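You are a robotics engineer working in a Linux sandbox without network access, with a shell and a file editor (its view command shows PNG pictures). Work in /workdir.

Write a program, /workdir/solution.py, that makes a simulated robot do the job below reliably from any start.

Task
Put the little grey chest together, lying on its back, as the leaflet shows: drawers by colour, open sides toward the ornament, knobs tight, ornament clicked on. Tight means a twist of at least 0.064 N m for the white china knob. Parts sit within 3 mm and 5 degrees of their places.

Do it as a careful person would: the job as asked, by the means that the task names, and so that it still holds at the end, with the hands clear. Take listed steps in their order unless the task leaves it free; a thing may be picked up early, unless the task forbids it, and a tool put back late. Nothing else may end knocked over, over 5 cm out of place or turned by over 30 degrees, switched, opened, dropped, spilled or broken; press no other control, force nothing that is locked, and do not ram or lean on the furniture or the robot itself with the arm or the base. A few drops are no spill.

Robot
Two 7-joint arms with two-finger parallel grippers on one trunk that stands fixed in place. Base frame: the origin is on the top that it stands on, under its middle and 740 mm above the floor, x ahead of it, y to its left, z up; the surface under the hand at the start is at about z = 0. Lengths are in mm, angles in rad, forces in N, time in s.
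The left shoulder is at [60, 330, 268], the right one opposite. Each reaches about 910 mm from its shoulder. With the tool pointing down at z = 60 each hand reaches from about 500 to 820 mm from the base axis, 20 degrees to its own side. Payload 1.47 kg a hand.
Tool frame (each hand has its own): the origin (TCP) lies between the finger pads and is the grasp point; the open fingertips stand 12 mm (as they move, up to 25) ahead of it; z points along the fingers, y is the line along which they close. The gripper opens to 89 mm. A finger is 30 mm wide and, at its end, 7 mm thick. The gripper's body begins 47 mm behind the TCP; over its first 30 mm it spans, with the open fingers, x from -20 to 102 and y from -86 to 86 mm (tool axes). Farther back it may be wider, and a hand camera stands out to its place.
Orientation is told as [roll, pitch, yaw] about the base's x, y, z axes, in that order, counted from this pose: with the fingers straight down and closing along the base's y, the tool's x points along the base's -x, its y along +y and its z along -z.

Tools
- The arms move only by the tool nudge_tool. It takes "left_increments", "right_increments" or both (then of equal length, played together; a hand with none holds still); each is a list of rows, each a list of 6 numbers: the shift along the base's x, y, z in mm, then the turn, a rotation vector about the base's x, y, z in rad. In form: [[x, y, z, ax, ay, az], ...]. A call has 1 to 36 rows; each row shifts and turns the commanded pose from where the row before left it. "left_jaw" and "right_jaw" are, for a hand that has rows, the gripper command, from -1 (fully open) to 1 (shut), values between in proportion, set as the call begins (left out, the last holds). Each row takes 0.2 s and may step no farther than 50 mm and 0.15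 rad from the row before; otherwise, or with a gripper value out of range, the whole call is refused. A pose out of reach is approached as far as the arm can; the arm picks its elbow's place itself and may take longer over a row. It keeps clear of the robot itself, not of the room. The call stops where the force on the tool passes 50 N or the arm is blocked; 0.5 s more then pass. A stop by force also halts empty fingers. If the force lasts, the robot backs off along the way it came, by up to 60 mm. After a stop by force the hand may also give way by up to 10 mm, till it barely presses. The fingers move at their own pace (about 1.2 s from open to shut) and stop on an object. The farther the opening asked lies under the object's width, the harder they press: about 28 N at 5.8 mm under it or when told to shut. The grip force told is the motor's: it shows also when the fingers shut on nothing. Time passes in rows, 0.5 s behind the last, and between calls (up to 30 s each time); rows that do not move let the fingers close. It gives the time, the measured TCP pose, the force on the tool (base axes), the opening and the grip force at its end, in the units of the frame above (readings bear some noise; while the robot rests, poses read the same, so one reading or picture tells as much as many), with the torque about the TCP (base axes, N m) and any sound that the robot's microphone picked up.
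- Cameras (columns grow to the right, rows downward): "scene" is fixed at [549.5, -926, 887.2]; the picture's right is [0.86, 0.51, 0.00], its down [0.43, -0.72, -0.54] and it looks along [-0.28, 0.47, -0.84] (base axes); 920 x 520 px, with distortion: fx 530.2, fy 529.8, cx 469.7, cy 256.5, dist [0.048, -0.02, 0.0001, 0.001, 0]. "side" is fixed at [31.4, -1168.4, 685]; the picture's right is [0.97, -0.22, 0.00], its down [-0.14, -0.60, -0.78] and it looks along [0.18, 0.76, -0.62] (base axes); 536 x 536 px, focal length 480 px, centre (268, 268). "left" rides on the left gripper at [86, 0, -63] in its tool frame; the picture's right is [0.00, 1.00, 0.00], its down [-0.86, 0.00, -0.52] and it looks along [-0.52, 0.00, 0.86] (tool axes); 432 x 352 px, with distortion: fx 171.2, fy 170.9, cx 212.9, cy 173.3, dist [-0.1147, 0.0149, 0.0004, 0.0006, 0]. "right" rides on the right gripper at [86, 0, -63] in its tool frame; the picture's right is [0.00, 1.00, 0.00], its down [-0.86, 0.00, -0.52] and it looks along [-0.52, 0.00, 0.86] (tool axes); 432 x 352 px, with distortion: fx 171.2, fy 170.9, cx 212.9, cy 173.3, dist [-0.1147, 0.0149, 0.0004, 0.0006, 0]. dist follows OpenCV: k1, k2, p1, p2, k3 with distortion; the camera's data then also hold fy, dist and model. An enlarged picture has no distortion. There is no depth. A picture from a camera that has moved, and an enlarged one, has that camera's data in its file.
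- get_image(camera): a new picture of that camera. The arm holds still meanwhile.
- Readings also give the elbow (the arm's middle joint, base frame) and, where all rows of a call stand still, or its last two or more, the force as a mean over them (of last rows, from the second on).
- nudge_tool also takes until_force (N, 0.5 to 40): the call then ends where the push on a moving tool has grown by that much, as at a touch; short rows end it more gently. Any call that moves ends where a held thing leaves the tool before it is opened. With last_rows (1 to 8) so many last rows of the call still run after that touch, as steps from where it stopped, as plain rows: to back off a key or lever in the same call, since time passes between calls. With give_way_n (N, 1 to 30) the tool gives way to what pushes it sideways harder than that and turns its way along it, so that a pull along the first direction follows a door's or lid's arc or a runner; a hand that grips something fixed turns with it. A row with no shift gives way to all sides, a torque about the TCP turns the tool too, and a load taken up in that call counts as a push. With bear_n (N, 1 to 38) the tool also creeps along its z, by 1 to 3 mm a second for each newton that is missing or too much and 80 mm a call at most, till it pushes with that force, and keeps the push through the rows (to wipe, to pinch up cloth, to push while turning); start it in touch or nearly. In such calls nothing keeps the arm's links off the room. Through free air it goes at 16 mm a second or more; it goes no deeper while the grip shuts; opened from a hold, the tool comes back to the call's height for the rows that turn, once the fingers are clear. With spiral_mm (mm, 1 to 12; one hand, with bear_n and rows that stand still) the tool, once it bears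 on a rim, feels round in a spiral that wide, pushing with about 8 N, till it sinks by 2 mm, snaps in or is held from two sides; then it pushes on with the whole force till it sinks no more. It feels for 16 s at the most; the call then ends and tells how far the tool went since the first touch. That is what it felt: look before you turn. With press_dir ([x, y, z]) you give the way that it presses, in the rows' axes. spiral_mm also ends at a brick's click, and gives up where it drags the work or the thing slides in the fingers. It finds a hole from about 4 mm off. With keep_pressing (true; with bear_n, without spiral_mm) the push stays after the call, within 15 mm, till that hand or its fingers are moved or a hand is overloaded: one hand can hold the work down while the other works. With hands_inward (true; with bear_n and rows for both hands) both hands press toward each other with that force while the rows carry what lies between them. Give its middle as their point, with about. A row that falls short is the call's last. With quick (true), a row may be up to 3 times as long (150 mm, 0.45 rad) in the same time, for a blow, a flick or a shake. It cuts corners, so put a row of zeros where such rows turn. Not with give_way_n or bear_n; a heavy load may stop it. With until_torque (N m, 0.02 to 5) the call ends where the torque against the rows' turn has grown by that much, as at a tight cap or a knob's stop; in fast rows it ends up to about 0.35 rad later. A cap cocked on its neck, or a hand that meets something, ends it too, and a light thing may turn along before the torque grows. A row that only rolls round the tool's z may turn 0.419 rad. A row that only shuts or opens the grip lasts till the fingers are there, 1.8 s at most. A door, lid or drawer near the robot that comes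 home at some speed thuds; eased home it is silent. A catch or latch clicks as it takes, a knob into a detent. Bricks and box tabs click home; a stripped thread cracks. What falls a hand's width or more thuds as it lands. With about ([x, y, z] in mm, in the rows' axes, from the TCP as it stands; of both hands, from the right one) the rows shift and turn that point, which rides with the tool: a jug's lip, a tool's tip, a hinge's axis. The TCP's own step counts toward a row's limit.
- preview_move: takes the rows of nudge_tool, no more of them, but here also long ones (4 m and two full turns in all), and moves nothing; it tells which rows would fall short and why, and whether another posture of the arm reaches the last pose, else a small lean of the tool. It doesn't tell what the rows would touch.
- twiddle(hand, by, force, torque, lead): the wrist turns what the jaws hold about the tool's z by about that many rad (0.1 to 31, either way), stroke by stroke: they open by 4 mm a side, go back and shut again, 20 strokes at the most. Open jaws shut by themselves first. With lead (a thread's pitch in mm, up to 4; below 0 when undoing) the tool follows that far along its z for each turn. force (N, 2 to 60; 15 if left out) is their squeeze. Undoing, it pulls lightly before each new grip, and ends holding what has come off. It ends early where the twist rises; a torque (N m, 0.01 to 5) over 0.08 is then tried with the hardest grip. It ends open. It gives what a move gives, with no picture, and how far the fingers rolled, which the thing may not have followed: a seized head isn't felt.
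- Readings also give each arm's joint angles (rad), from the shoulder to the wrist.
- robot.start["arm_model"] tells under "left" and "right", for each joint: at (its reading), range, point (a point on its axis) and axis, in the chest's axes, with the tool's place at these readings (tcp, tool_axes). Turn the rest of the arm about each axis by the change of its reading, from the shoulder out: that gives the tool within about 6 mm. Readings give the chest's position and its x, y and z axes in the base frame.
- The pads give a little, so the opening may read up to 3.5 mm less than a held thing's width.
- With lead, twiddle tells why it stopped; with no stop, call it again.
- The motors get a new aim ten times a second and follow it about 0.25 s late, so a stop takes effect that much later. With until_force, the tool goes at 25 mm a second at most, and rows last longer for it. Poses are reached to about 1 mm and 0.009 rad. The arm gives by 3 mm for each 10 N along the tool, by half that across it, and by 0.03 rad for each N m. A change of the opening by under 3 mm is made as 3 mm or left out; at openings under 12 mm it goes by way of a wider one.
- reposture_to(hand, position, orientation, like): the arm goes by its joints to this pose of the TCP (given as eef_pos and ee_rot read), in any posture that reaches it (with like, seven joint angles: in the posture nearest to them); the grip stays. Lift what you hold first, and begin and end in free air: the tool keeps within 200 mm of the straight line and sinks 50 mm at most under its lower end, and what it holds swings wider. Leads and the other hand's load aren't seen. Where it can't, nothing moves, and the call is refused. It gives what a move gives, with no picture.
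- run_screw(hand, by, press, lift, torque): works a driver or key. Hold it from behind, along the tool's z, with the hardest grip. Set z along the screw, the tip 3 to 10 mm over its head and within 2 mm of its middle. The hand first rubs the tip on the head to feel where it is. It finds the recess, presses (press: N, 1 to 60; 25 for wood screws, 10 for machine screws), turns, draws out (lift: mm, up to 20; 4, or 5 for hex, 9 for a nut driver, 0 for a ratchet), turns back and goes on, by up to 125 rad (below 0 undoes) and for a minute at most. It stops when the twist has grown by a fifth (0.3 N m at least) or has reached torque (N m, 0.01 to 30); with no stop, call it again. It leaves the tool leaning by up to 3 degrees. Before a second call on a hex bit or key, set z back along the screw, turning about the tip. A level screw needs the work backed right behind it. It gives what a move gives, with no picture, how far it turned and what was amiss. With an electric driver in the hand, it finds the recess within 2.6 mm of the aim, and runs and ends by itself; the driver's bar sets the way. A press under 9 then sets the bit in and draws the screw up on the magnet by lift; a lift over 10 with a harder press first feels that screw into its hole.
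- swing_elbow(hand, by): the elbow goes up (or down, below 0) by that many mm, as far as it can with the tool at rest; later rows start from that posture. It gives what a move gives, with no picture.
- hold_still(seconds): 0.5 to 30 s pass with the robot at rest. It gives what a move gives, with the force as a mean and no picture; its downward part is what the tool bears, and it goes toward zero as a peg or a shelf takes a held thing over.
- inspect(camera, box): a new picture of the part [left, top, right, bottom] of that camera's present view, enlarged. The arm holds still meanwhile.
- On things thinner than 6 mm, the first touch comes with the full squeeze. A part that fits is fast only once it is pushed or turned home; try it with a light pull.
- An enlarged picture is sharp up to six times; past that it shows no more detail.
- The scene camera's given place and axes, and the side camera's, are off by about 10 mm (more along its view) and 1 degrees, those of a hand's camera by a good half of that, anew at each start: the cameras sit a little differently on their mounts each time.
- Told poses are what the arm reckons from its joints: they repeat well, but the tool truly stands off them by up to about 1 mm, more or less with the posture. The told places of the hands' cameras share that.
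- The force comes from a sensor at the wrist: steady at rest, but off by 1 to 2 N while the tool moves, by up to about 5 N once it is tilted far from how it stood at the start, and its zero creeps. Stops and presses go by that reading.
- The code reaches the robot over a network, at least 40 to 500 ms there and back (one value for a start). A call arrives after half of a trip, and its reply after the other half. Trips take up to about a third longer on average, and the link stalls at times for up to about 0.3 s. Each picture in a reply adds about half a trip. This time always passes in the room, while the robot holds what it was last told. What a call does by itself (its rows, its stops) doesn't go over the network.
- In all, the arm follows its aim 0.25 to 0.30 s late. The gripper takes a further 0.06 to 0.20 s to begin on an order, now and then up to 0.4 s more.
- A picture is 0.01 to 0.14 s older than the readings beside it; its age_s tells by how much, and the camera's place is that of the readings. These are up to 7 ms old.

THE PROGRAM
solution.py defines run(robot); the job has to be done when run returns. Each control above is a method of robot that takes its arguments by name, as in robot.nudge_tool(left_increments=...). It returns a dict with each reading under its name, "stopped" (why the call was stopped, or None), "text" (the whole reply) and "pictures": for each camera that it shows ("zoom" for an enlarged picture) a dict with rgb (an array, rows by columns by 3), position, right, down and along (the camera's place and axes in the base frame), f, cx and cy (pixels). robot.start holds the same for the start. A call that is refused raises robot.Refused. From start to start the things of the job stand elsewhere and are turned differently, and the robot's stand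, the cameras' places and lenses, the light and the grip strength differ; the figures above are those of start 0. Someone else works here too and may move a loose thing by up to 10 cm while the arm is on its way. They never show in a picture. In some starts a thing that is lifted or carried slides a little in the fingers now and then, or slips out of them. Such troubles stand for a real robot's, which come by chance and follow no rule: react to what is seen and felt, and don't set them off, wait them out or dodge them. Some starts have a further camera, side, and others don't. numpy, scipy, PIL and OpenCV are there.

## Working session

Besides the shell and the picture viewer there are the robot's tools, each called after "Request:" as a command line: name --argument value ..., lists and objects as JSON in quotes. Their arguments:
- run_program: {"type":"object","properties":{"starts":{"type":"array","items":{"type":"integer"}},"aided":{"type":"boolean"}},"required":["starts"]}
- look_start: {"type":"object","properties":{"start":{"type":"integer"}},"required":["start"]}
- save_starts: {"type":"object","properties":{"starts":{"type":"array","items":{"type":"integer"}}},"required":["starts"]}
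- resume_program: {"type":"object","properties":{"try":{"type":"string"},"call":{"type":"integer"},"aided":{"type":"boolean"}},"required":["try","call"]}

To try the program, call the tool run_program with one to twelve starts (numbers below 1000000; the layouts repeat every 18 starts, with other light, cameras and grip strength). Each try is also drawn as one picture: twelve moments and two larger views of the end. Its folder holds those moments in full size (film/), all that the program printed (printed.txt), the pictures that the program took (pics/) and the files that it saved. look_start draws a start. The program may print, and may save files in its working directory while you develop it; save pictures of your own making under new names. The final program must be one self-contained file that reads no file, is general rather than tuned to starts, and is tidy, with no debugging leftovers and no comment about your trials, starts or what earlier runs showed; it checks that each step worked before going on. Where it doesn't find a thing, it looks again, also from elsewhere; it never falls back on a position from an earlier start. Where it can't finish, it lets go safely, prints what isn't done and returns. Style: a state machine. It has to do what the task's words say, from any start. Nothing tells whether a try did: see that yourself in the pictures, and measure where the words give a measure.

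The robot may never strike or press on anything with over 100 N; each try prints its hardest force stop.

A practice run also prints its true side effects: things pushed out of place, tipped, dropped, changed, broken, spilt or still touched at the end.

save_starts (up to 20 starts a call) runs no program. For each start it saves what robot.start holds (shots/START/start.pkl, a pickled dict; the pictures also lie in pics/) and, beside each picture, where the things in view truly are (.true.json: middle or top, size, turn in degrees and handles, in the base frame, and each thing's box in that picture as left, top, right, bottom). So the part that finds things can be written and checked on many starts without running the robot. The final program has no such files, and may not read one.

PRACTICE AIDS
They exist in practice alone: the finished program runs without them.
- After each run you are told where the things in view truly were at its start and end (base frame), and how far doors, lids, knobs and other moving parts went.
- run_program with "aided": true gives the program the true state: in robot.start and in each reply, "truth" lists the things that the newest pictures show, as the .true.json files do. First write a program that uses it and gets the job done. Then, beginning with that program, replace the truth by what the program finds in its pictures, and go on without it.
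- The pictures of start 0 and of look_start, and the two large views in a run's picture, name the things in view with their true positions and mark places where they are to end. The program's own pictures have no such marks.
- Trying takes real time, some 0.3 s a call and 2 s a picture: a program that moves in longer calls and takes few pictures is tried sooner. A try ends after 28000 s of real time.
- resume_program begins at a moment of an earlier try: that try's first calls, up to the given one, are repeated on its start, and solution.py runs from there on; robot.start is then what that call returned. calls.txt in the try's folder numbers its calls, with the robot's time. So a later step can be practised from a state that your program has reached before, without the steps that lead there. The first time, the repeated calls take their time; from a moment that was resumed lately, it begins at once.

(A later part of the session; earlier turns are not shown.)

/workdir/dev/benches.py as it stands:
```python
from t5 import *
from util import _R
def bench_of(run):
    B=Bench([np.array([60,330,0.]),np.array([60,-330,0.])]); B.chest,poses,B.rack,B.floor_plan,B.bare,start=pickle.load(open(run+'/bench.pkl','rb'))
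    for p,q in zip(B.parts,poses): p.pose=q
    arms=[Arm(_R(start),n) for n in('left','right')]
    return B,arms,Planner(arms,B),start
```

```bash
cd /workdir; cat src/20_arm.py src/25_room.py src/30_view.py
```

```text
# ---------------------------------------------------------------- the arms

class Setback(Exception):
    """A step did not work out; the message tells what was seen or felt."""


class Blocked(Setback):
    """An arm did not get where it was sent."""


class Astray(Blocked):
    """An arm got where it was sent, but in another posture."""


class Lost(Setback):
    """A part is not where it was thought to be."""


class Missed(Lost, Blocked):
    """The fingers did not close on a part as they should."""


class Cramped(Setback):
    """No hand has room to take a part where it lies."""


class ChestLost(Setback):
    """The chest is not where it was thought to be."""


CAMERA = (86, 0, -63)       # in the tool frame


def fingertips_ahead(width):
    """How far the fingertips stand ahead of the TCP; the fingers swing on 55 mm links."""
    return math.sqrt(55 ** 2 - (width / 2 - 8.9) ** 2) - 29.44


def hand_balls(width):
    """Balls (x, y, z, radius) in the tool frame that fill the hand and its camera."""
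    tip, half = fingertips_ahead(width), width / 2
    balls = [(86, 0, -69, 22), (62, 0, -98, 16), (0, 0, -78, 34), (0, 0, -115, 50), (0, 0, -170, 48)]
    for side in (-1, 1):
        for x in (-11.5, 0, 11.5):
            balls += [(x, side * (half + 3.5), tip - back, 3.5) for back in (3.5, 10)]
            balls += [(x * 0.8, side * (half + 5.5), tip - back, 5.5) for back in (19, 28)]
        balls += [(x, side * (half + 9), tip - 42, 10) for x in (-6, 6)]
        balls += [(0, side * (half + 14), tip - 58, 17), (0, side * (half / 2 + 42), -68, 21)]
    return np.array(balls)


def carried(pose, balls):
    return np.c_[put(pose, balls[:, :3]), balls[:, 3]]


def lowest(balls):
    return (balls[:, 2] - balls[:, 3]).min()


def between(start, end, count, radius):
    return np.c_[np.linspace(start, end, count), np.full(count, radius)]


class Arm:
    """One arm: its readings, its kinematics and its plain moves."""

    # The forearm's roll picks the posture; rolled over, the hand gets close to its own base.
    ROLLS = (0.0, 0.3, -0.3, 2.65, -2.65, 0.9, -0.9, 1.6, -1.6)

    def __init__(self, robot, name):
        self.robot, self.name, self.reply = robot, name, robot.start
        model = robot.start["arm_model"][name]
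        trunk = frame(robot.start["chest position"], np.array(robot.start["chest axes"]).T)
        self.rest = np.array(model["at"], float)
        self.low, self.high = np.array(model["range"], float).T
        self.points = put(trunk, model["point"])
        self.axes = np.array(model["axis"], float) @ trunk[:3, :3].T
        self.axes /= np.linalg.norm(self.axes, axis=1, keepdims=True)
        self.tool = trunk @ frame(model["tcp"], Rotation.from_matrix(np.array(model["tool_axes"]).T).as_matrix())
        self.base = self.points[0] * [1, 1, 0]
        self.side = np.sign(self.base[1])
        self.column = between(self.base + 20 * Z, self.points[0], 7, 52)
        self.aim = self.pose        # where the tool would stand if its joints did not stick
        self.mount = np.eye(4)      # how its camera truly sits against the told pose
        self.view = None            # its camera's last whole picture
        self.load = None            # the part in its fingers
        self.taken = None           # that part's pose in the tool frame as it was taken
        self.held = None            # and as it was last measured
        self.gripped = 0.0          # the opening on that part
        self.way_in = None          # the Reach by which it came down to the bench

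    def reading(self, what):
        return np.array(self.reply[f"{self.name}_{what}"], float)

    @property
    def pose(self):
        rotation = Rotation.from_euler("xyz", self.reading("ee_rot")).as_matrix()
        return frame(self.reading("eef_pos"), rotation * [-1, 1, -1])

    @property
    def joints(self):
        return self.reading("joint angles")

    @property
    def width(self):
        return float(self.reading("width"))

    def forward(self, joints):
        """The tool's pose and each joint's point and axis at these joint angles."""
        rotation, place, points, axes = np.eye(3), np.zeros(3), [], []
        for point, axis, angle in zip(self.points, self.axes, joints - self.rest):
            points.append(rotation @ point + place)
            axes.append(rotation @ axis)
            rotation = rotation @ turn(axis * angle)
            place = points[-1] - rotation @ point
        return frame(place, rotation) @ self.tool, np.array(points), np.array(axes)

    def within_range(self, joints):
        clear_of_stops = (joints > self.low + 0.03).all() and (joints < self.high - 0.03).all()
        return clear_of_stops and joints[1] > -1.75 and joints[3] > 0.35

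    def solve(self, goal, roll, seed=None):
        """Joint angles for a tool pose with this roll of the forearm, or None."""
        fresh = seed is None
        if fresh:
            out = bearing(goal[:3, 3] - 150 * goal[:3, 2] - self.base) * self.axes[0, 2]
            swivel = -0.9 * np.sign(roll)
            rolled_over = (out - swivel, -0.4, swivel, 2.6, roll, -0.7, 0)
            seed = np.array(rolled_over if abs(roll) > 2 else (out, -0.1, 0, 2.0, roll, 1.0, 0), float)
            pose, _, axes = self.forward(seed)
            seed[6] += difference(goal, pose)[3:] @ axes[6]
        joints, free = np.array(seed), [0, 1, 2, 3, 5, 6]
        for _ in range(30):
            pose, points, axes = self.forward(joints)
            error = difference(goal, pose) * [1, 1, 1, 300, 300, 300]
            if norm(error) < 0.3:
                joints[[0, 2, 6]] = wrap(joints[[0, 2, 6]]) if fresh else joints[[0, 2, 6]]
                return joints if self.within_range(joints) and abs(joints[2]) < 1.9 else None
            slope = np.hstack([np.cross(axes, pose[:3, 3] - points), axes * 300])[free]
            step = np.linalg.solve(slope @ slope.T + 25 * np.eye(6), slope @ error)
            joints[free] += step / max(1, 2 * abs(step).max())
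        return None

    def links(self, joints):
        """Nine balls round the shoulder and the upper arm, then those round the elbow, the forearm and the wrist."""
        pose, points, axes = self.forward(joints)
        up = 70 * unit(points[2] - points[1])
        return np.vstack([between(cheek, cheek + up, 2, 68) for cheek in points[1] + np.outer((-40, 40), axes[1])]
                         + [between(points[1], points[2], 5, 70),
                            between(points[3] - 50 * axes[3], points[3] + 85 * axes[3], 2, 60),
                            between(points[3], points[4], 6, 65),
                            between(points[5] - 35 * axes[5], points[5] + 35 * axes[5], 2, 50),
                            between(points[5], pose[:3, 3] - 235 * pose[:3, 2], 2, 52)])

    def body(self):
        """Balls round all of the arm as it stands, but for its camera and the slit that it sees through."""
        hand = hand_balls(max(self.width, 20))[2:]
        return np.vstack([self.column, self.links(self.joints), carried(self.pose, hand)])

    def load_balls(self):
        """Balls in the tool frame that fill what the fingers hold."""
        return carried(self.held, self.load.kind.shape.balls()) if self.load else np.zeros((0, 4))

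    def call(self, control, expected=None, **arguments):
        """Calls one of the robot's controls and makes sure that the fingers still have their load."""
        self.reply = getattr(self.robot, control)(**arguments)
        if expected is None or self.reply["stopped"] or apart(expected, self.pose, 100) > 3:
            self.aim = self.pose
        else:
            self.aim = changed(expected, difference(self.pose, expected) * [0.4, 0.4, 0.4, 0.2, 0.2, 0.2])
        if self.load and self.width < self.gripped - 2.5:
            part, self.load = self.load, None
            part.pose = self.pose @ self.held
            raise Lost(f"the {part.name} left the fingers")
        return self.reply

    def rows(self, rows, opening=None, **options):
        """Plays rows of increments; an opening in mm, if given, is set as they begin."""
        options[f"{self.name}_increments"] = np.asarray(rows, float).tolist()
        if opening is not None:
            options[f"{self.name}_jaw"] = float(np.clip(1 - opening / 44.4, -1, 1))
        return self.call("nudge_tool", changed(self.aim, np.sum(rows, axis=0)), **options)

    def step(self, change, pace=25.0, **options):
        """Shifts and turns the tool in even rows of at most `pace` mm; tells whether it went all the way."""
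        count = math.ceil(max(norm(change[:3]) / pace, norm(change[3:]) / 0.12, 1))
        for first in range(0, count, 36):
            if self.rows([change / count] * min(count - first, 36), **options)["stopped"]:
                return False
        return True

    def move(self, goal, pace=25.0, **options):
        return self.step(difference(goal, self.aim), pace, **options)

    def sink_to(self, height, pace, **options):
        return self.step(np.r_[0, 0, height - self.aim[2, 3], 0, 0, 0], pace, **options)

    def go(self, goal, pace=25.0, **options):
        """A straight move that has to get there."""
        if not self.move(goal, pace, **options) or apart(goal, self.pose, 100) > 6:
            raise Blocked(f"the {self.name} hand fell short: {self.reply['stopped'] or 'out of reach'}")

    def settle(self, goal, points, within):
        """Sends the tool to a pose again and again, till these points on it stand right as seen from above."""
        for _ in range(5):
            self.move(goal, 4)
            if np.linalg.norm((put(self.pose, points) - put(goal, points))[:, :2], axis=1).max() < within:
                return

    def set_opening(self, opening):
        self.rows([np.zeros(6)], opening)

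    def legs(self, start, end):
        """Postures on the way to `end`, so close that between them the tool keeps near the straight line."""
        path = np.array([self.forward(joints)[0][:3, 3] for joints in np.linspace(start, end, 9)])
        astray = np.linalg.norm(path - np.linspace(path[0], path[-1], 9), axis=1).max()
        if astray < 170 and path[:, 2].min() > path[[0, -1], 2].min() - 35:
            return [end]
        return self.legs(start, (start + end) / 2) + self.legs((start + end) / 2, end)

    def reposture(self, end, last_pose=None, halvings=3):
        """Goes by the joints to a posture; `last_pose` is the tool's exact pose there, if that matters."""
        for joints in self.legs(self.joints, end):
            goal = last_pose if joints is end and last_pose is not None else self.forward(joints)[0]
            angles = Rotation.from_matrix(goal[:3, :3] * [-1, 1, -1]).as_euler("xyz")
            try:
                self.call("reposture_to", goal, hand=self.name, position=goal[:3, 3].tolist(),
                          orientation=angles.tolist(), like=joints.tolist())
            except self.robot.Refused:
                note("   refused", halvings, self.joints.round(2), joints.round(2))  #DEV
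                if not halvings:
                    raise
                self.reposture((self.joints + joints) / 2, None, halvings - 1)
                self.reposture(joints, goal, halvings - 1)
            if apart(goal, self.pose, 100) > 10:
                raise Blocked(f"the {self.name} arm stopped on its way: {self.reply['stopped']}")
            if abs(self.joints - joints)[[1, 3, 4, 5]].max() > 0.4:
                raise Astray(f"the {self.name} arm took another posture")


# ---------------------------------------------------------------- room to move

TRAVEL = 240.0      # the TCP's height for crossing the bench
STAND_OFF = 85.0    # from this far back along the tool a thing is looked at and approached
BERTH = 20.0        # with less between its own parts, the robot may refuse a move

# Boxes as (pose, low, high): the walls, and the foot, plate, pole and head of the robot's mast.
POLE = frame((0, 0, 100), turn(Y * -0.2))
FIXTURES = [(np.eye(4), (650, -2000, 0), (900, 2000, 2000)), (np.eye(4), (-2000, 900, 0), (2000, 1200, 2000)),
            (np.eye(4), (-46, -46, 0), (46, 46, 85)), (np.eye(4), (-120, -31, 83), (66, 31, 106)),
            (POLE, (-18, -18, 0), (18, 18, 900)), (POLE, (-70, -70, 600), (70, 70, 900))]
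# Balls that fill the mast where it may stand in a camera's view.
MAST = np.vstack([between(25 * Z, 60 * Z, 2, 48), between((-105, 0, 95), (50, 0, 95), 7, 30),
                  between(100 * Z, put(POLE, 400 * Z), 18, 18)])


def ball_gap(balls, others):
    apart = np.linalg.norm(balls[:, None, :3] - others[None, :, :3], axis=2)
    return (apart - balls[:, None, 3] - others[None, :, 3]).min()


@dataclass
class Reach:
    """An arm's way down to a pose: high above the bench, then just short of the pose, then at it."""
    arm: Arm
    joints: np.ndarray      # the posture at `high`
    high: np.ndarray
    goal: np.ndarray
    merit: float
    swept: np.ndarray       # balls round the hand's body and the links, all along the way

    @property
    def way_out(self):
        """A load comes and goes straight from above, empty fingers along themselves."""
        return Z if self.arm.load else -self.goal[:3, 2]

    @property
    def near(self):
        return shifted(self.goal, STAND_OFF * self.way_out)


class Room:
    """What one arm has to keep clear of: the fixtures, these (shape, pose) things, itself and the other arm."""

    def __init__(self, arm, other, other_joints, things, chest):
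        self.arm, self.bases, self.chest = arm, (arm.base, other.base), chest
        self.trespass = 10.0    # how far a leaning hand and its arm may get into the leaflets' strip
        self.columns = np.vstack([arm.column, other.column]) + [0, 0, 0, 23]
        self.other = np.vstack([other.column, other.links(other_joints),
                                carried(other.forward(other_joints)[0], hand_balls(89))])
        boxes = FIXTURES + [(pose, *box) for shape, pose in things for box in shape.boxes]
        self.frames = np.array([inverse(pose) for pose, _, _ in boxes])
        self.low, self.high = (np.array([box[k] for box in boxes], float)[:, None] for k in (1, 2))

    def gap(self, balls):
        local = balls[:, :3] @ self.frames[:, :3, :3].transpose(0, 2, 1) + self.frames[:, None, :3, 3]
        out = np.maximum(self.low - local, local - self.high)
        away = np.linalg.norm(np.maximum(out, 0), axis=2) + np.minimum(out.max(axis=2), 0)
        return (away - balls[:, 3]).min()

    def leaflet_gap(self, balls):
        """How far balls are from the strip along the wall where leaflets may lean; it is narrowest by the chest."""
        x, y, z, radius = balls.T
        foot = 380 if self.chest is None else np.interp(abs(y - self.chest[1, 3]), (280, 360), (470, 380))
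        return (np.maximum((foot - x) * 0.87 + z * 0.5, z - 280) - radius).min()

    def posture_gaps(self, joints, hand):
        """The gaps between the arm's links and things, the hand and its own arm, and the two arms."""
        links = self.arm.links(joints)
        return (min(self.gap(links), lowest(links)),
                min(ball_gap(hand, np.vstack([self.columns, links[:9]])), 250 * (3.1 - joints[3])),
                ball_gap(np.vstack([hand, links]), self.other))

    def overhead(self, pose):
        """The pose brought up to the height for crossing, and out from the arms' bases and the mast."""
        place = pose[:3, 3] * [1, 1, 0]
        for base, least in ((self.bases[0], 225), (self.bases[1], 240), (np.zeros(3), 130)):
            place = base + unit(place - base) * max(norm(place - base), least)
        return frame(place + Z * max(pose[2, 3], TRAVEL), pose[:3, :3])

    def reach(self, goal, opening, beyond, rolls):
        """The way down to a pose and on through the poses `beyond` it, or None if there is none."""
        high, leaning = self.overhead(goal @ frame(-Z * STAND_OFF)), lean_of(goal) > 0.25
        stages = [[shifted(goal, away * way_out) for away in (25, 55, STAND_OFF)]
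                  for way_out in (-goal[:3, 2], Z)[:1 + leaning]]
        stages = [poses + [frame((high + poses[-1])[:3, 3] / 2, goal[:3, :3])] for poses in stages]
        poses = [high, *stages[0][::-1], goal, *beyond, *sum(stages[1:], [])]
        if max(norm(pose[:3, 3] - 220 * pose[:3, 2] - self.arm.points[1]) for pose in poses) > 800:
            return None
        hands = [carried(pose, hand_balls(opening)) for pose in poses]
        swept = np.vstack(hands)
        gap, strip = self.gap(swept), self.leaflet_gap(swept)
        if (gap < 2 or self.gap(carried(goal, hand_balls(max(opening - 2 * CLEARANCE, 0)))) < 0 or lowest(swept) < 0.5
                or ball_gap(swept, self.columns) < 0):
            return None
        for roll in rolls:
            postures, bodies, berth = [], [], BERTH
            for pose, hand in zip(poses, hands):
                joints = self.arm.solve(pose, roll, postures[-1] if postures else None)
                if joints is None:
                    break
                postures.append(joints)
                bodies.append(np.vstack([hand[:5], self.arm.links(joints)]))
                gaps = self.posture_gaps(joints, hand)
                berth = min(berth, *gaps)
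                if (berth < 0 or pose is high and gaps[1] < BERTH + 13
                        or leaning and self.leaflet_gap(bodies[-1]) < -self.trespass):
                    break
            else:
                stretch = max(0.0, 1.1 - min(joints[3] for joints in postures)) + max(0.0, abs(postures[0][0]) - 2.4)
                merit = min(gap, 22) + 0.4 * min(strip, 15) + 1.5 * (berth - BERTH) - 5 * abs(roll) - 25 * stretch
                return Reach(self.arm, postures[0], high, goal, merit, np.vstack(bodies))
        return None

    def gaps(self, joints, balls):
        """In a posture for crossing: the gap to anything solid, and that to the leaflets' strip."""
        hand = carried(self.arm.forward(joints)[0], balls)
        links, own, other = self.posture_gaps(joints, hand)
        return np.array([min(self.gap(hand), links, own - BERTH, other - 2 * BERTH, lowest(hand) - 90),
                         self.leaflet_gap(np.vstack([hand, self.arm.links(joints)]))])

    def drawn_in(self, joints):
        """A posture like this one with the hand higher and at an easy distance from its base."""
        pose = self.arm.forward(joints)[0]
        out = (pose[:3, 3] - self.arm.base) * [1, 1, 0]
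        place = self.arm.base + unit(out) * np.clip(norm(out), 250, 330) + Z * 340
        return self.arm.solve(frame(place, pose[:3, :3]), joints[4], joints)

    def ways(self, end, balls):
        """Lists of postures that take the arm, with these balls round its hand, safely to a posture."""
        start, chance = self.arm.joints, np.random.default_rng()
        least = np.minimum(np.minimum(self.gaps(start, balls), self.gaps(end, balls)) - 8, 12)

        def free(*way):
            if any(joints is None or not self.arm.within_range(joints) for joints in way[1:]):
                return False
            postures = np.vstack([np.linspace(a, b, 2 + int(abs(b - a).max() / 0.12)) for a, b in chain(*way)])
            return all((self.gaps(joints, balls) > least).all() for joints in chance.permutation(postures))

        first, last = self.drawn_in(start), self.drawn_in(end)
        yield from (way + [end] for way in ([], [first], [last], [first, last]) if free(start, *way, end))
        branches = [[start]]
        for count in range(1200):
            branch = branches[chance.integers(len(branches))] if count > 150 else branches[0]
            via = branch[-1] + chance.uniform(0, 0.8) * (end - branch[-1]) + chance.normal(0, 0.35, 7)
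            if free(branch[-1], via):
                branches += [branch + [via]] if len(branch) < 3 else []
                if free(via, end):
                    yield branch[1:] + [via, end]


# ---------------------------------------------------------------- pictures

class View:
    """One picture of a hand camera; `mount` corrects the camera's told pose."""

    def __init__(self, picture, mount, robot_balls):
        axes = Rotation.from_matrix(np.array([picture["right"], picture["down"], picture["along"]]).T)
        self.told, self.mount = frame(picture["position"], axes.as_matrix()), mount
        self.focal = np.array([picture["f"], picture.get("fy", picture["f"])], float)
        self.centre = np.array([picture["cx"], picture["cy"]], float)
        self.lens = np.array(picture["dist"] if picture.get("dist") is not None else np.zeros(5), float)
        self.image = cv2.GaussianBlur(np.asarray(picture["rgb"], np.float32), (0, 0), 0.7)
        self.size = np.array(self.image.shape[1::-1])
        self.gradients = [cv2.Scharr(self.image, cv2.CV_32F, dx, 1 - dx, scale=1 / 32) for dx in (1, 0)]
        self.grain = max(1.0, 1.3 * float(np.median(np.linalg.norm(self.gradients[0], axis=2))))
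        self.range = self.range_to(robot_balls)

    @property
    def pose(self):
        return self.told @ self.mount

    def pixels(self, points, pose=None):
        """Where points fall in the picture; those behind the camera fall far outside."""
        local = put(inverse(self.pose if pose is None else pose), points)
        ideal = local[..., :2] / np.maximum(local[..., 2:], 1e-3)
        squared = np.minimum((ideal ** 2).sum(axis=-1, keepdims=True), 5)
        k1, k2, p1, p2, _ = self.lens
        a, b = np.clip(ideal[..., :1], -3, 3), np.clip(ideal[..., 1:], -3, 3)
        skew = np.concatenate([2 * p1 * a * b + p2 * (squared + 2 * a * a),
                               p1 * (squared + 2 * b * b) + 2 * p2 * a * b], axis=-1)
        bent = ideal * (1 + k1 * squared + k2 * squared ** 2) + skew
        return np.clip(bent * self.focal + self.centre, -9e3, 9e3)

    def rays(self, pixels):
        matrix = np.array([[self.focal[0], 0, self.centre[0]], [0, self.focal[1], self.centre[1]], [0, 0, 1]])
        ideal = cv2.undistortPoints(np.asarray(pixels, float).reshape(-1, 1, 2), matrix, self.lens)[:, 0]
        return unit(np.c_[ideal, np.ones(len(ideal))]) @ self.pose[:3, :3].T

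    def range_to(self, balls):
        """For every fourth pixel, how far the view is free of the robot."""
        grid = np.stack(np.meshgrid(np.arange(0, self.size[0], 4), np.arange(0, self.size[1], 4)), axis=-1)
        rays, to_balls = self.rays(grid + 1.5), balls[:, :3] - self.pose[:3, 3]
        ahead = rays @ to_balls.T
        hit = (ahead > balls[:, 3]) & ((to_balls ** 2).sum(axis=1) - ahead ** 2 < (balls[:, 3] + 1) ** 2)
        return np.where(hit, ahead - balls[:, 3] / 2, 1e4).min(axis=1).reshape(grid.shape[:2])

    def sees(self, points, border=2):
        pixels = self.pixels(points)
        inside = ((pixels >= border) & (pixels <= self.size - 1 - border)).all(axis=-1)
        column, row = np.moveaxis(np.clip(pixels, 0, self.size - 1).astype(int) // 4, -1, 0)
        return inside & (np.linalg.norm(points - self.pose[:3, 3], axis=-1) < self.range[row, column])

    def sample(self, pixels, image=None, method=cv2.INTER_LINEAR):
        return cv2.remap(self.image if image is None else image, np.asarray(pixels, np.float32), None, method,
                         borderMode=cv2.BORDER_REPLICATE)
```

```bash
cd /workdir; for f in /tmp/t10_0.txt /tmp/t10_1.txt; do echo $f; tail -n 30 $f; done; cat dev/t10.py | head -80
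```

```text
/tmp/t10_0.txt
18 (371,-373) r12/28 r21/28 r28/28 r21/28 r28/28[102,-208 l0.80]>r28/28 r28/28 r28/28 r15*/28 r-35/28 r28/28 r28/28 r28/28[141,-430 l0.55]>r28/28 r28/28 r28/28 r28/28 r28/28  t21
20 (289,209) r21/28v r21/28 r28/28 l28/28 l28/28[140,471 l0.30]>l28/28 l24/15*v l28/28 l28/28 l-4/13 l28/28 l28/28 r28/28 l28/28v l28/28 r28/28 l28/28v  t13
22 (322,-251) r21/28 r21/28 r28/28 r28/28 l26'/28v[112,-217 l0.30]>r28/28 l28/28v[429,-93 l0.00]>r28/28 l28/28v[345,-40 l0.00]>r28/27 l28/28vv l28/28 r28/28 r28/-5*v[185,-365 l0.80]>r8/28v r28/28[219,-493 l0.30]>r28/28 r28/28 r15*/28 r28/28 r28/28  t28
24 (320,-399) r21/28 r21/28 r28/28 r28/4 l28/28v[221,-240 l0.00]>r28/28 r28/28 r28/9* l28/28v[106,-172 l0.00]>r28/28 r6/28 r27/15 r28/28 r28/28 r28/3 r28/28 r28/28[120,-463 l0.55]>r28/28 r28/28  t14
26 (324,-245) r21/28 r21/28 r28/28 l28/28v l21/25v r27/28 l28/28v r28/28 r28/28 r12/26'[152,-386 l0.55]>l28/28v r28/28 r28/28[166,-452 l0.55]>r28/28 r28/28 r15*/28 r28/28[273,-404 l0.30]>r28/28 r9/28  t26
/tmp/t10_1.txt
19 (289,203) r20/28v r21/28 r28/28 l28/28 l15*/15* l24/28v l28/28 l17/28 l19/15*v l28/28 l28/28 l7*/26' l20/28 r26'/26'v[92,219 l0.30]>l28/28v r28/28v r16/28  t13
21 (270,201) r21/28v r21/28 r28/28 l28/28 l28/28[219,373 l0.30]>r28/28 l28/28v l28/28 l10*/15*v l6/15*vv l28/28 l25/28 l28/28 l28/28 r27/28v r28/28vv l23/22'v[158,-236 l0.30]>l28/28  t10
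23 (289,28) r21/28v r21/28 r28/28 l28/28 r28/28v l23/28v l28/28 l28/17[215,329 l0.80]>l28/28 l-1/28 l28/28 l28/28 l28/28 l28/28 r28/28 l28/18v[193,-319 l0.30]>r28/28 l28/28v  t25
25 (354,123) r21/28v r21/28 r28/28 l25/28 l28/28[192,323 l0.80]>l28/28 l28/28 l28/28[275,346 l0.30]>l28/28 l28/28[179,441 l0.55]>l28/28 l0/28 l28/28 l28/28 l28/28 l28/28 l28/28 r15/28 l25/28v  t18
27 (310,-23) r21/28 r21/28 r28/28 r27/28 r12/28 l28/28v r28/28v r28/28 l7/28v l27/28 r15*/28 l28/28v l28/28 l28/28 l11/28 r15*/28v  t7
29 (320,86) r15/28 r21/28 r28/28 l28/28 r28/28v l27/28v l21/28 r21/28v l17/28v r28/28 l28/28v l28/28 r28/28 l28/28v r6*/28 r28/24'[159,-414 l0.55]>l28/28v  t6
32 (328,219) r21/28v l21/28v l28/28 l28/28 l15*/28v l26/28 l21/28 l28/24'[125,417 l0.55]>r24/28 l17/28v l28/28 l28/28 l22/28 r28/28v l28/28v l28/28 l28/28  t7
34 (358,-274) r16/28 r21/28 r28/28 r13/28 r15*/15* r28/28v r25/28 r28/28 r28/28 r9/24'[161,-391 l0.55]>r28/28 r14*/28 r15/28 r28/22[152,-453 l0.55]>r28/28 r10/28 l-16/28v[202,-313 l0.30]>r28/28 r28/28  t21
from benches import *
from util import _R
for run in [r for r in SURVEYS if not r.endswith("30")][int(sys.argv[1])::2]:
    B,arms,PL,start=bench_of(run); t=time.time()
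    s=f'{run[-2:]} ({B.chest[0,3]:.0f},{B.chest[1,3]:.0f}) '
    def ways(arm,a,b,part,held):
        arm.reply=dict(start); arm.reply[arm.name+'_joint angles']=a
        balls=hand_balls(40)
        if held is not None: balls=np.vstack([balls,np.c_[put(held,part.kind.shape.corners),np.zeros(8)]])
        w=next(PL.room(arm,B.things(part)).ways(b,balls),None)
        return 'X' if w is None else '' if len(w)==1 else 'v'
    at={a:PL.parked[a] for a in arms}
    for p in B.parts:
        for _ in range(2):
            try: e=PL.errand(p)
            except Setback as x: s+=f'[NONE {p.name} {p.pose[:2,3].round()}] '; break
            a=e.pick.arm; w=ways(a,at[a],e.pick.joints,p,None)+ways(a,e.pick.joints,e.place.joints,p,inverse(e.grip)); at={x:PL.parked[x] for x in arms}; at[a]=e.place.joints
            f=lambda r: f'{r.merit:.0f}'+('*' if abs(r.joints[4])>2 else '' if r.joints[4]==0 else "'")
            s+=a.name[0]+f(e.pick)+'/'+f(e.place)+w
            if e.aside is None: s+=' '; break
            s+=f'[{p.pose[0,3]:.0f},{p.pose[1,3]:.0f} l{lean_of(e.pick.goal):.2f}]>'; p.pose=e.aside
        p.seated=True
    print(s,f't{time.time()-t:.0f}',flush=True)
```

```bash
cd /workdir; cat src/32_find.py src/35_fit.py src/37_tumbled.py
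```

```text
# ---------------------------------------------------------------- finding things from above

TABLE = np.array([[-80.0, -1000.0], [640.0, 860.0]])


def ramp(values, low, high):
    return np.clip((values - low) / (high - low), 0, 1)


def table_tone(view):
    """The logarithm of the table's colour in a view."""
    pixels = np.stack(np.meshgrid(np.arange(4, view.size[0], 8), np.arange(4, view.size[1], 8)), axis=-1)
    rays, eye = view.rays(pixels), view.pose[:3, 3]
    places = eye + rays * (eye[2] / np.maximum(-rays[:, 2:], 0.05))
    on_table = view.sees(places) & (places[:, 0] > TABLE[0, 0]) & (places[:, 0] < 480) & (rays[:, 2] < -0.5)
    tones = np.log(view.sample(pixels).reshape(-1, 3)[on_table if on_table.sum() > 50 else slice(None)] + 3)
    apart = tones[:, None] - tones[::5]
    alike = (np.ptp(apart, axis=2) < 0.06) & (abs(apart[..., 1]) < 0.2)
    plain = np.exp(-np.ptp(tones[::5], axis=1) / 0.4) * np.exp(2 * tones[::5, 1])
    return np.median(tones[alike[:, np.argmax(alike.sum(axis=0) * plain)]], axis=0)


def likeness(tones, colour):
    """How much each pixel, given against the table's colour, looks like the named colour."""
    red, blue, light = tones[..., 0] - tones[..., 1], tones[..., 2] - tones[..., 1], tones.mean(axis=-1)
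    if colour == "table":
        return ramp(-np.hypot(red, blue + 0.02), -0.14, -0.08) * ramp(light, -0.75, -0.55) * ramp(-light, -0.3, -0.2)
    if colour == "grey":
        return np.exp(-((red + 0.03) ** 2 + (blue - 0.12) ** 2) / 0.025) * ramp(-light, 0.15, 0.35)
    if colour == "white":
        around = cv2.medianBlur(np.clip(light * 100 + 128, 0, 255).astype(np.uint8), 31) / 100 - 1.28
        brighter = ramp(light - np.maximum(around, -0.5), 0.03, 0.22)
        return brighter * ramp(-np.hypot(red - 0.02, blue - 0.02), -0.16, -0.08)
    wanted = complex(*COLOURS[colour])
    ratio = (red + 1j * blue) / wanted
    return np.exp(-(np.angle(ratio) / 0.3) ** 2) * ramp(abs(ratio), 0.4, 0.7)


def edge_field(image, faint):
    """Each pixel's edge as a vector of twice its angle, of length 1 where the edge is clear."""
    gx, gy = (cv2.Scharr(image, cv2.CV_32F, dx, 1 - dx, scale=1 / 32).reshape(*image.shape[:2], -1) for dx in (1, 0))
    total = (gx * gx + gy * gy).sum(axis=2) + faint ** 2
    return np.array([(gx * gx - gy * gy).sum(axis=2) / total, 2 * (gx * gy).sum(axis=2) / total])


class Plan:
    """The views laid over each other on a level plane, where whatever lies in that plane is sharp."""

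    def __init__(self, views, height, region=TABLE, cell=2.0):
        self.cell, self.origin = cell, region[0]
        xs, ys = (np.arange(low, high, cell) for low, high in region.T)
        self.places = np.stack(np.meshgrid(xs, ys, [height]), axis=-1)[:, :, 0]
        self.layers = []
        for view in views:
            to_eye = view.pose[:3, 3] - self.places
            away = np.linalg.norm(to_eye, axis=2)
            weight = view.sees(self.places) * (np.maximum(to_eye[..., 2], 0) / away) ** 2 * (300 / away) ** 2
            if weight.max() > 0.01:
                tones = np.log(view.sample(view.pixels(self.places)) + 3) - table_tone(view)
                self.layers.append((np.float16(tones), np.float16(weight)))
        self.weight = sum(weight for _, weight in self.layers) + np.full(self.places.shape[:2], 0.005, np.float32)
        self.edges = self.mean(lambda tones: edge_field(tones, 0.012 * cell)) + np.zeros((2, 1, 1), np.float32)

    def mean(self, measure):
        return sum(measure(np.float32(tones)) * weight for tones, weight in self.layers) / self.weight

    def stencil(self, shape, pose):
        """The shape's top, seen from above in this pose."""
        pieces = [put(pose, piece) for piece in shape.pieces()]
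        half = int((max(np.linalg.norm(piece[:, :2], axis=1).max() for piece in pieces) + 14) / self.cell)
        fine = np.zeros((8 * half + 4, 8 * half + 4), np.uint8)
        for piece in pieces:
            if piece[:, 2].max() > self.places[0, 0, 2] - 9:
                corners = np.rint((piece[:, :2] / self.cell + half) * 4 + 1.5).astype(np.int32)
                cv2.fillConvexPoly(fine, cv2.convexHull(corners), 255)
        return cv2.resize(fine, None, fx=0.25, fy=0.25, interpolation=cv2.INTER_AREA).astype(np.float32) / 255

    def match(self, shape, rest, colour, yaws, count):
        """The best places for a shape that lies as in `rest`, as (score, pose), the best first."""
        coloured = np.float32(self.mean(lambda tones: likeness(tones, colour)))
        best, best_yaw = np.full(coloured.shape, -1.0), np.zeros(coloured.shape)
        for yaw in yaws:
            top = self.stencil(shape, flat(0, 0, 0, yaw) @ rest)
            away = ndimage.distance_transform_edt(~ndimage.binary_fill_holes(ndimage.binary_closing(top > 0.3)))
            ring = np.float32((away * self.cell > 3) & (away * self.cell < 13))
            lines = edge_field(cv2.GaussianBlur(top, (0, 0), 0.8), 0.15)
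            score = cv2.filter2D(coloured, -1, top / top.sum() - 0.7 * ring / ring.sum())
            outline_score = sum(cv2.filter2D(np.float32(seen), -1, wanted / np.hypot(*lines).sum())
                                for seen, wanted in zip(self.edges, lines))
            score = np.sqrt(np.maximum(score, 0) * np.maximum(outline_score, 0))
            best_yaw[score > best], best = yaw, np.maximum(score, best)
        peaks = np.argwhere((best == ndimage.maximum_filter(best, int(30 / self.cell))) & (best > 0.1))
        peaks = sorted(map(tuple, peaks), key=lambda at: -best[at])[:count]
        return [(best[at], flat(*self.places[at][:2], 0, best_yaw[at]) @ rest) for at in peaks]


# ---------------------------------------------------------------- fitting a shape to its edges

STANDING = np.array([7, 7, 1.5, 0.004, 0.004, 0.14])    # how far off a standing thing's guessed pose may be
MOUNT_SLACK = np.array([6, 6, 12, 0.015, 0.015, 0.015])
POSE_SLACK = np.array([0.3, 0.3, 0.3, 0.001, 0.001, 0.001])


def hidden(points, eye, shape):
    """Which points, given in a shape's frame, the shape hides from the eye."""
    if not len(shape.lines):
        steps = points[:, None] + np.arange(2.0, 30)[:, None] * unit(eye - points)[:, None]
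        head = shape.rounds[0][::72]
        reach = np.interp(steps[..., 2], head[:, 2], head[:, 0] - 0.3, left=-1, right=-1)
        return (np.hypot(steps[..., 0], steps[..., 1]) < reach).any(axis=1)
    ray = np.where(abs(eye - points) < 1e-9, 1e-9, eye - points)
    covered = np.zeros(len(points), bool)
    for low, high in shape.boxes:
        one, other = (low + 0.2 - points) / ray, (high - 0.2 - points) / ray
        enters, leaves = np.minimum(one, other).max(axis=1), np.maximum(one, other).min(axis=1)
        covered |= (leaves > np.maximum(enters, 0)) & (enters < 1)
    return covered


def spread_along(path, pixels, least):
    """Points along a path, five pixels apart in the picture."""
    run = np.r_[0, np.cumsum(np.linalg.norm(np.diff(pixels, axis=0), axis=1))]
    count = int(np.clip(run[-1] / 5, least, 250)) if run[-1] > 4 else 0
    marks = (np.arange(count) + 0.5) * run[-1] / max(count, 1)
    return np.stack([np.interp(marks, run, values) for values in path.T], axis=1)


def outline(view, camera, shape, pose, others):
    """Points on a shape's visible edges, in its frame, and the edges' directions there."""
    eye = put(inverse(pose), camera[:3, 3])
    points, tangents = [], []
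    paths = np.linspace(shape.lines[:, 0], shape.lines[:, 1], 9, axis=1)
    for path, pixels in zip(paths, view.pixels(put(pose, paths), camera)):
        points.append(spread_along(path, pixels, 3))
        tangents.append(np.tile(unit(path[-1] - path[0]), (len(points[-1]), 1)))
    for body in shape.rounds:
        pixels = view.pixels(put(pose, body), camera).astype(np.float32)
        loop = cv2.convexHull(pixels, returnPoints=False).ravel()
        loop = np.r_[loop, loop[0]]
        points.append(spread_along(body[loop], pixels[loop], 10))
        tangents.append(unit(np.roll(points[-1], -1, axis=0) - np.roll(points[-1], 1, axis=0)))
    points, tangents = np.vstack(points), np.vstack(tangents)
    places = put(pose, points)
    seen = view.sees(places, 5) & ~hidden(points, eye, shape)
    for other, other_pose in others:
        back = inverse(other_pose)
        seen &= ~hidden(put(back, places), put(back, camera[:3, 3]), other)
    return points[seen], tangents[seen]


class Edges:
    """A shape's edges as one view should show them, and how they move with each small change."""

    def __init__(self, view, camera, shape, pose, others, hinge):
        self.view = view
        points, tangents = outline(view, camera, shape, pose, others)
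        places = put(pose, points)
        self.pixels = view.pixels(places, camera)
        slopes = np.stack([view.pixels(places + 0.01 * axis, camera) - self.pixels for axis in np.eye(3)], axis=2) * 100
        self.along = unit(np.einsum("nij,nj->ni", slopes, tangents @ pose[:3, :3].T))
        self.across = self.along[:, ::-1] * [-1, 1]
        pull = np.einsum("ni,nij->nj", self.across, slopes)
        self.scale = np.linalg.norm(pull, axis=1)
        self.by_pose, self.by_camera = self.slope(places, pull, hinge), -self.slope(places, pull, camera)

    def slope(self, places, pull, axes):
        """Pixels for each mm along and rad about these axes; a slope too faint to be trusted is left out."""
        local = pull @ axes[:3, :3]
        local[abs(local) < 0.12 * self.scale[:, None]] = 0
        return np.hstack([local, np.cross(put(inverse(axes), places), local)])

    def strength(self, offsets):
        """The picture's contrast across each edge, at these offsets in pixels from it."""
        line = self.pixels[:, None] + self.across[:, None] * offsets[..., None]
        change = 0
        for aside in (-1.5, 0, 1.5):
            at = line + aside * self.along[:, None]
            for axis, gradient in enumerate(self.view.gradients):
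                change = change + self.view.sample(at, gradient, cv2.INTER_CUBIC) * self.across[:, axis, None, None]
        return np.linalg.norm(change, axis=2) / (3 * self.view.grain)

    def nearest(self, reach):
        """The offset of the likeliest true edge within so many mm, and how clear that edge is."""
        span = np.maximum(reach * self.scale, 2.0)[:, None]
        steps = np.linspace(-1, 1, 25)
        contrast = self.strength(span * steps)
        peaks = (contrast[:, 1:-1] > contrast[:, :-2]) & (contrast[:, 1:-1] >= contrast[:, 2:])
        merit = np.sqrt(contrast[:, 1:-1]) * peaks * np.exp(-1.5 * steps[1:-1] ** 2)
        best, each = merit.argmax(axis=1) + 1, np.arange(len(contrast))
        before, at, after = (contrast[each, best + k] for k in (-1, 0, 1))
        fraction = np.clip(0.5 * (before - after) / np.minimum(before - 2 * at + after, -1e-9), -1, 1)
        return span[:, 0] * (steps[best] + fraction / 12), np.clip(at / 2 - 0.5, 0, 1) * (merit.max(axis=1) > 0)


def twist(change):
    return frame(change[:3], turn(change[3:]))


def best_shift(all_edges, slack, levers):
    """Tries a grid of shifts and turns in the three loosest directions and returns the best one."""
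    extent = slack * np.r_[1, 1, 1, levers]
    loose = [i for i in np.argsort(-extent)[:3] if extent[i] > 2]
    grid = np.zeros((15 ** len(loose), 6))
    grid[:, loose] = np.array(list(itertools.product(np.linspace(-1.4, 1.4, 15), repeat=len(loose)))) * slack[loose]
    reach, merit = 2.5 * extent.max(), np.zeros(len(grid))
    for edges in all_edges:
        contrast = edges.strength(edges.scale[:, None] * np.linspace(-reach, reach, 121))
        peaks = (contrast >= ndimage.maximum_filter1d(contrast, 3, axis=1)) * np.clip(contrast / 4 - 0.25, 0, 1)
        peaks = np.minimum(ndimage.gaussian_filter1d(peaks, 3.5, axis=1) * 8.8, 1)
        some = np.arange(len(peaks))[::len(peaks) // 400 + 1]
        moved = grid @ (edges.by_pose[some] / edges.scale[some, None]).T
        merit += peaks[some, np.clip(np.rint(moved / reach * 60 + 60), 0, 120).astype(int)].sum(axis=1)
    return grid[np.argmax(merit * (1 - 0.01 * ((grid / slack) ** 2).sum(axis=1)))]


@dataclass
class Fit:
    pose: np.ndarray
    support: float = 0.0       # the share of the visible edges, upright and level alike, that the pictures bear out
    count: int = 0             # how many edge points were visible
    mount: np.ndarray = None

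    @property
    def evidence(self):
        return (self.support - 0.45) * self.count


def fit(views, shape, guess, slack=STANDING, others=(), hinge=None, calibrate=False):
    """Moves a shape from a guess till its edges lie on those in the views.

    `slack` tells how far it may shift along and turn about the axes of `hinge`.
    With `calibrate`, the mount of the views' camera is fitted too.
    """
    hinge = frame(put(guess, shape.middle)) if hinge is None else hinge
    held = inverse(hinge) @ guess
    spread = np.concatenate([slack] + ([MOUNT_SLACK] + [POSE_SLACK] * len(views) if calibrate else []))
    state = np.zeros(len(spread))
    spokes = put(held, shape.corners) - put(held, shape.middle)
    levers = np.linalg.norm(np.cross(spokes[:, None], np.eye(3)), axis=2).max(axis=0)

    def edges_now():
        moved, found = hinge @ twist(state[:6]), []
        for i, view in enumerate(views):
            camera = view.pose @ twist(state[6:12] + state[12 + 6 * i:18 + 6 * i]) if calibrate else view.pose
            edges = Edges(view, camera, shape, moved @ held, others, moved)
            edges.index = i
            found += [edges] if len(edges.pixels) >= 6 else []
        return found

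    state[:6] = best_shift(edges_now(), slack, levers) if not calibrate else 0
    result = Fit(guess)
    for reach in (12, 12, 4, 3, 2, 1.5, 1, 1) if calibrate else (2.5, 1.5, 1, 0.8):
        slopes, offsets, clear, noise, all_edges = [], [], [], [], edges_now()
        for edges in all_edges:
            slope = np.zeros((len(edges.pixels), len(state)))
            slope[:, :6] = edges.by_pose
            if calibrate:
                slope[:, 6:12] = slope[:, 12 + 6 * edges.index:18 + 6 * edges.index] = edges.by_camera
            slopes.append(slope)
            if reach > 10:
                offsets.append(edges.by_pose @ best_shift([edges], STANDING * [1.3, 1.3, 1, 1, 1, 0.4], levers))
                clear.append(np.ones(len(slope)))
            else:
                for found, value in zip((offsets, clear), edges.nearest(reach)):
                    found.append(value)
            noise.append(np.hypot(0.35, 0.12 * edges.scale))
        if not slopes:
            return Fit(guess)
        slope, offset, clear, noise = np.vstack(slopes), *map(np.concatenate, (offsets, clear, noise))
        borne = np.minimum(2 * clear, 1) * (abs(offset) < 2.5 * noise)
        upright = np.concatenate([abs(edges.across[:, 0]) > 0.7 for edges in all_edges])
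        support = np.average(borne, weights=np.where(upright, (~upright).sum(), upright.sum()) + 3)
        step = np.zeros(len(state))
        for _ in range(6):
            weight = 0.2 * clear / noise ** 2 / (1 + ((offset - slope @ step) / (noise * (1 + reach))) ** 2) ** 2
            normal = slope.T @ (slope * weight[:, None]) + np.diag(spread ** -2.0)
            step = np.linalg.solve(normal, slope.T @ (weight * offset) - state / spread ** 2)
        state += step
        result = Fit(hinge @ twist(state[:6]) @ held, support, len(borne))
    result.mount = views[0].mount @ twist(state[6:12]) if calibrate else None
    return result


# ---------------------------------------------------------------- a thing that may lie anyhow

SQUARE = np.vstack([np.linspace(a, b, 6, endpoint=False) for a, b in chain((1, 1), (-1, 1), (-1, -1), (1, -1), (1, 1))])
FACES = np.array([np.roll(np.c_[np.ones(len(SQUARE)), SQUARE], axis, axis=1) for axis in range(3)])


class Silhouette:
    """Where a view shows a colour, leaving out what the robot or other things may hide."""

    def __init__(self, view, colour, place, others):
        gain = likeness(np.log(view.image + 3) - table_tone(view), colour) - 0.5
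        gain *= np.kron(view.range > norm(place - view.pose[:3, 3]), np.ones((4, 4)))[:view.size[1], :view.size[0]]
        for shape, pose in others:
            points = put(pose, shape.balls()[:, :3])
            if norm(points.mean(axis=0) - place) < 260 and view.sees(points).any():
                hull, covered = cv2.convexHull(np.rint(view.pixels(points)).astype(np.int32)), np.zeros(gain.shape)
                covered = cv2.polylines(cv2.fillConvexPoly(covered, hull, 1), [hull], True, 1, 2) > 0
                alike = colour == "wood" and shape in (LONG_DIVIDER, SHORT_DIVIDER)
                gain[covered] = 0 if alike else np.maximum(gain[covered], -0.15)
        gain[[0, -1]] = 0
        self.view, self.sums = view, np.float32(np.cumsum(gain, axis=1) - gain / 2)

    def overlap(self, half, places, rotations):
        """For boxes in many poses, how many more pixels they cover with the colour than without it.

        By Green's theorem the sum over a face is that of the rows' running sums along its rim.
        """
        eye = np.einsum("nji,nj->ni", rotations, self.view.pose[:3, 3] - places)
        side = np.sign(eye) * (abs(eye) > half)
        rims = (FACES * half * side[..., None, None]).reshape(len(places), -1, 3) @ rotations.transpose(0, 2, 1)
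        pixels = self.view.pixels(rims + places[:, None]).reshape(-1, len(SQUARE), 2)
        onward = np.roll(pixels, 1, axis=1)
        sums = self.view.sample((pixels + onward) / 2, self.sums) * (onward - pixels)[..., 1]
        return (sums.sum(axis=1).reshape(-1, 3) * side).sum(axis=1)


def likely_poses(views, shape, colour, place, others):
    """The poses near a place in which a shape's box best covers the colour in these views, the best first."""
    silhouettes = [Silhouette(view, colour, place, others) for view in views]
    half, chance, count, trials = shape.half, np.random.default_rng(0), 60, 30
    reach, pile = 35 + 0.5 * half.max(), 75 if half.min() < 5 else 28   # a board may lie across other things
    places, rotations = place + chance.normal(0, reach / 6, (count, 3)), Rotation.random(count, 0).as_matrix()
    for scale in np.geomspace(1, 0.03, 40):
        steps = chance.normal(0, scale, (count, trials, 6)) * (chance.random((count, trials, 6)) < 0.5)
        steps[:, 0] = 0
        steps = steps.reshape(-1, 6)
        rotations = np.repeat(rotations, trials, axis=0)
        places = np.repeat(places, trials, axis=0) + np.einsum("nij,nj->ni", rotations, 16 * steps[:, :3])
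        rotations = rotations @ Rotation.from_rotvec(25 * steps[:, 3:] / shape.levers).as_matrix()
        lying = abs(rotations[:, 2]) @ half
        places[:, :2] = np.clip(places[:, :2], place[:2] - reach, place[:2] + reach)
        places[:, 2] = np.clip(places[:, 2], lying - 2, lying + pile)
        scores = sum(silhouette.overlap(half, places, rotations) for silhouette in silhouettes)
        best = scores.reshape(count, trials).argmax(axis=1) + np.arange(count) * trials
        places, rotations, scores = places[best], rotations[best], scores[best]
    return [(scores[i], frame(places[i], rotations[i]) @ frame(-shape.middle)) for i in np.argsort(-scores)]


def inside(points, things, margin):
    """Whether any of the points lies in the box round one of the things."""
    return any((abs(put(inverse(pose), points) - shape.middle) < shape.half + margin).all(axis=-1).any()
               for shape, pose in things)


def fit_anyhow(wide, close, shape, colour, guess, others):
    """Fits a shape that lies near a guess in any pose: first to its colour in wide views, then to its edges."""
    found, distinct = likely_poses(wide, shape, colour, put(guess, shape.middle), others), [guess]
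    for score, pose in found:
        spans = (put(pose, shape.corners)[:, None] - put(other, shape.corners) for other in distinct)
        if score > 0.85 * found[0][0] and all(np.linalg.norm(span, axis=2).min(axis=1).max() > 5 for span in spans):
            distinct.append(pose)

    def varied(pose, changes):
        return [pose @ frame(shape.middle) @ twist(change) @ frame(-shape.middle) for change in changes]

    def refit(views, poses, slack):
        fits = [fit(views, shape, pose, slack * step, others, pose @ frame(shape.middle)) for pose in poses]
        fits = sorted(fits, key=lambda one: (inside(put(one.pose, shape.middle), solid, 2), -one.evidence))
        note("   anyhow", len(distinct), [(round(one.support, 2), round(one.evidence), one.pose[2, :3].round(1).tolist()) for one in fits[:4]])  #DEV
        return fits

    solid = [thing for thing in others if thing[0] in (LONG_DIVIDER, SHORT_DIVIDER)]
    step = np.r_[1, 1, 1, 1 / shape.levers]
    flips, jolts = math.pi * np.eye(6)[[3, 4, 5]], np.random.default_rng(0).normal(0, 3, (8, 6)) * step
    fits = refit(wide, [flipped for pose in distinct[:7] for flipped in [pose] + varied(pose, flips)], 3)
    fits = refit(wide, [one.pose for one in fits[:6]] + varied(fits[0].pose, jolts), 3)
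    fits = refit(wide + close, [one.pose for one in fits[:3]] + varied(fits[0].pose, flips), 2.1)
    return refit(wide + close, [fits[0].pose], 1)[0]
```

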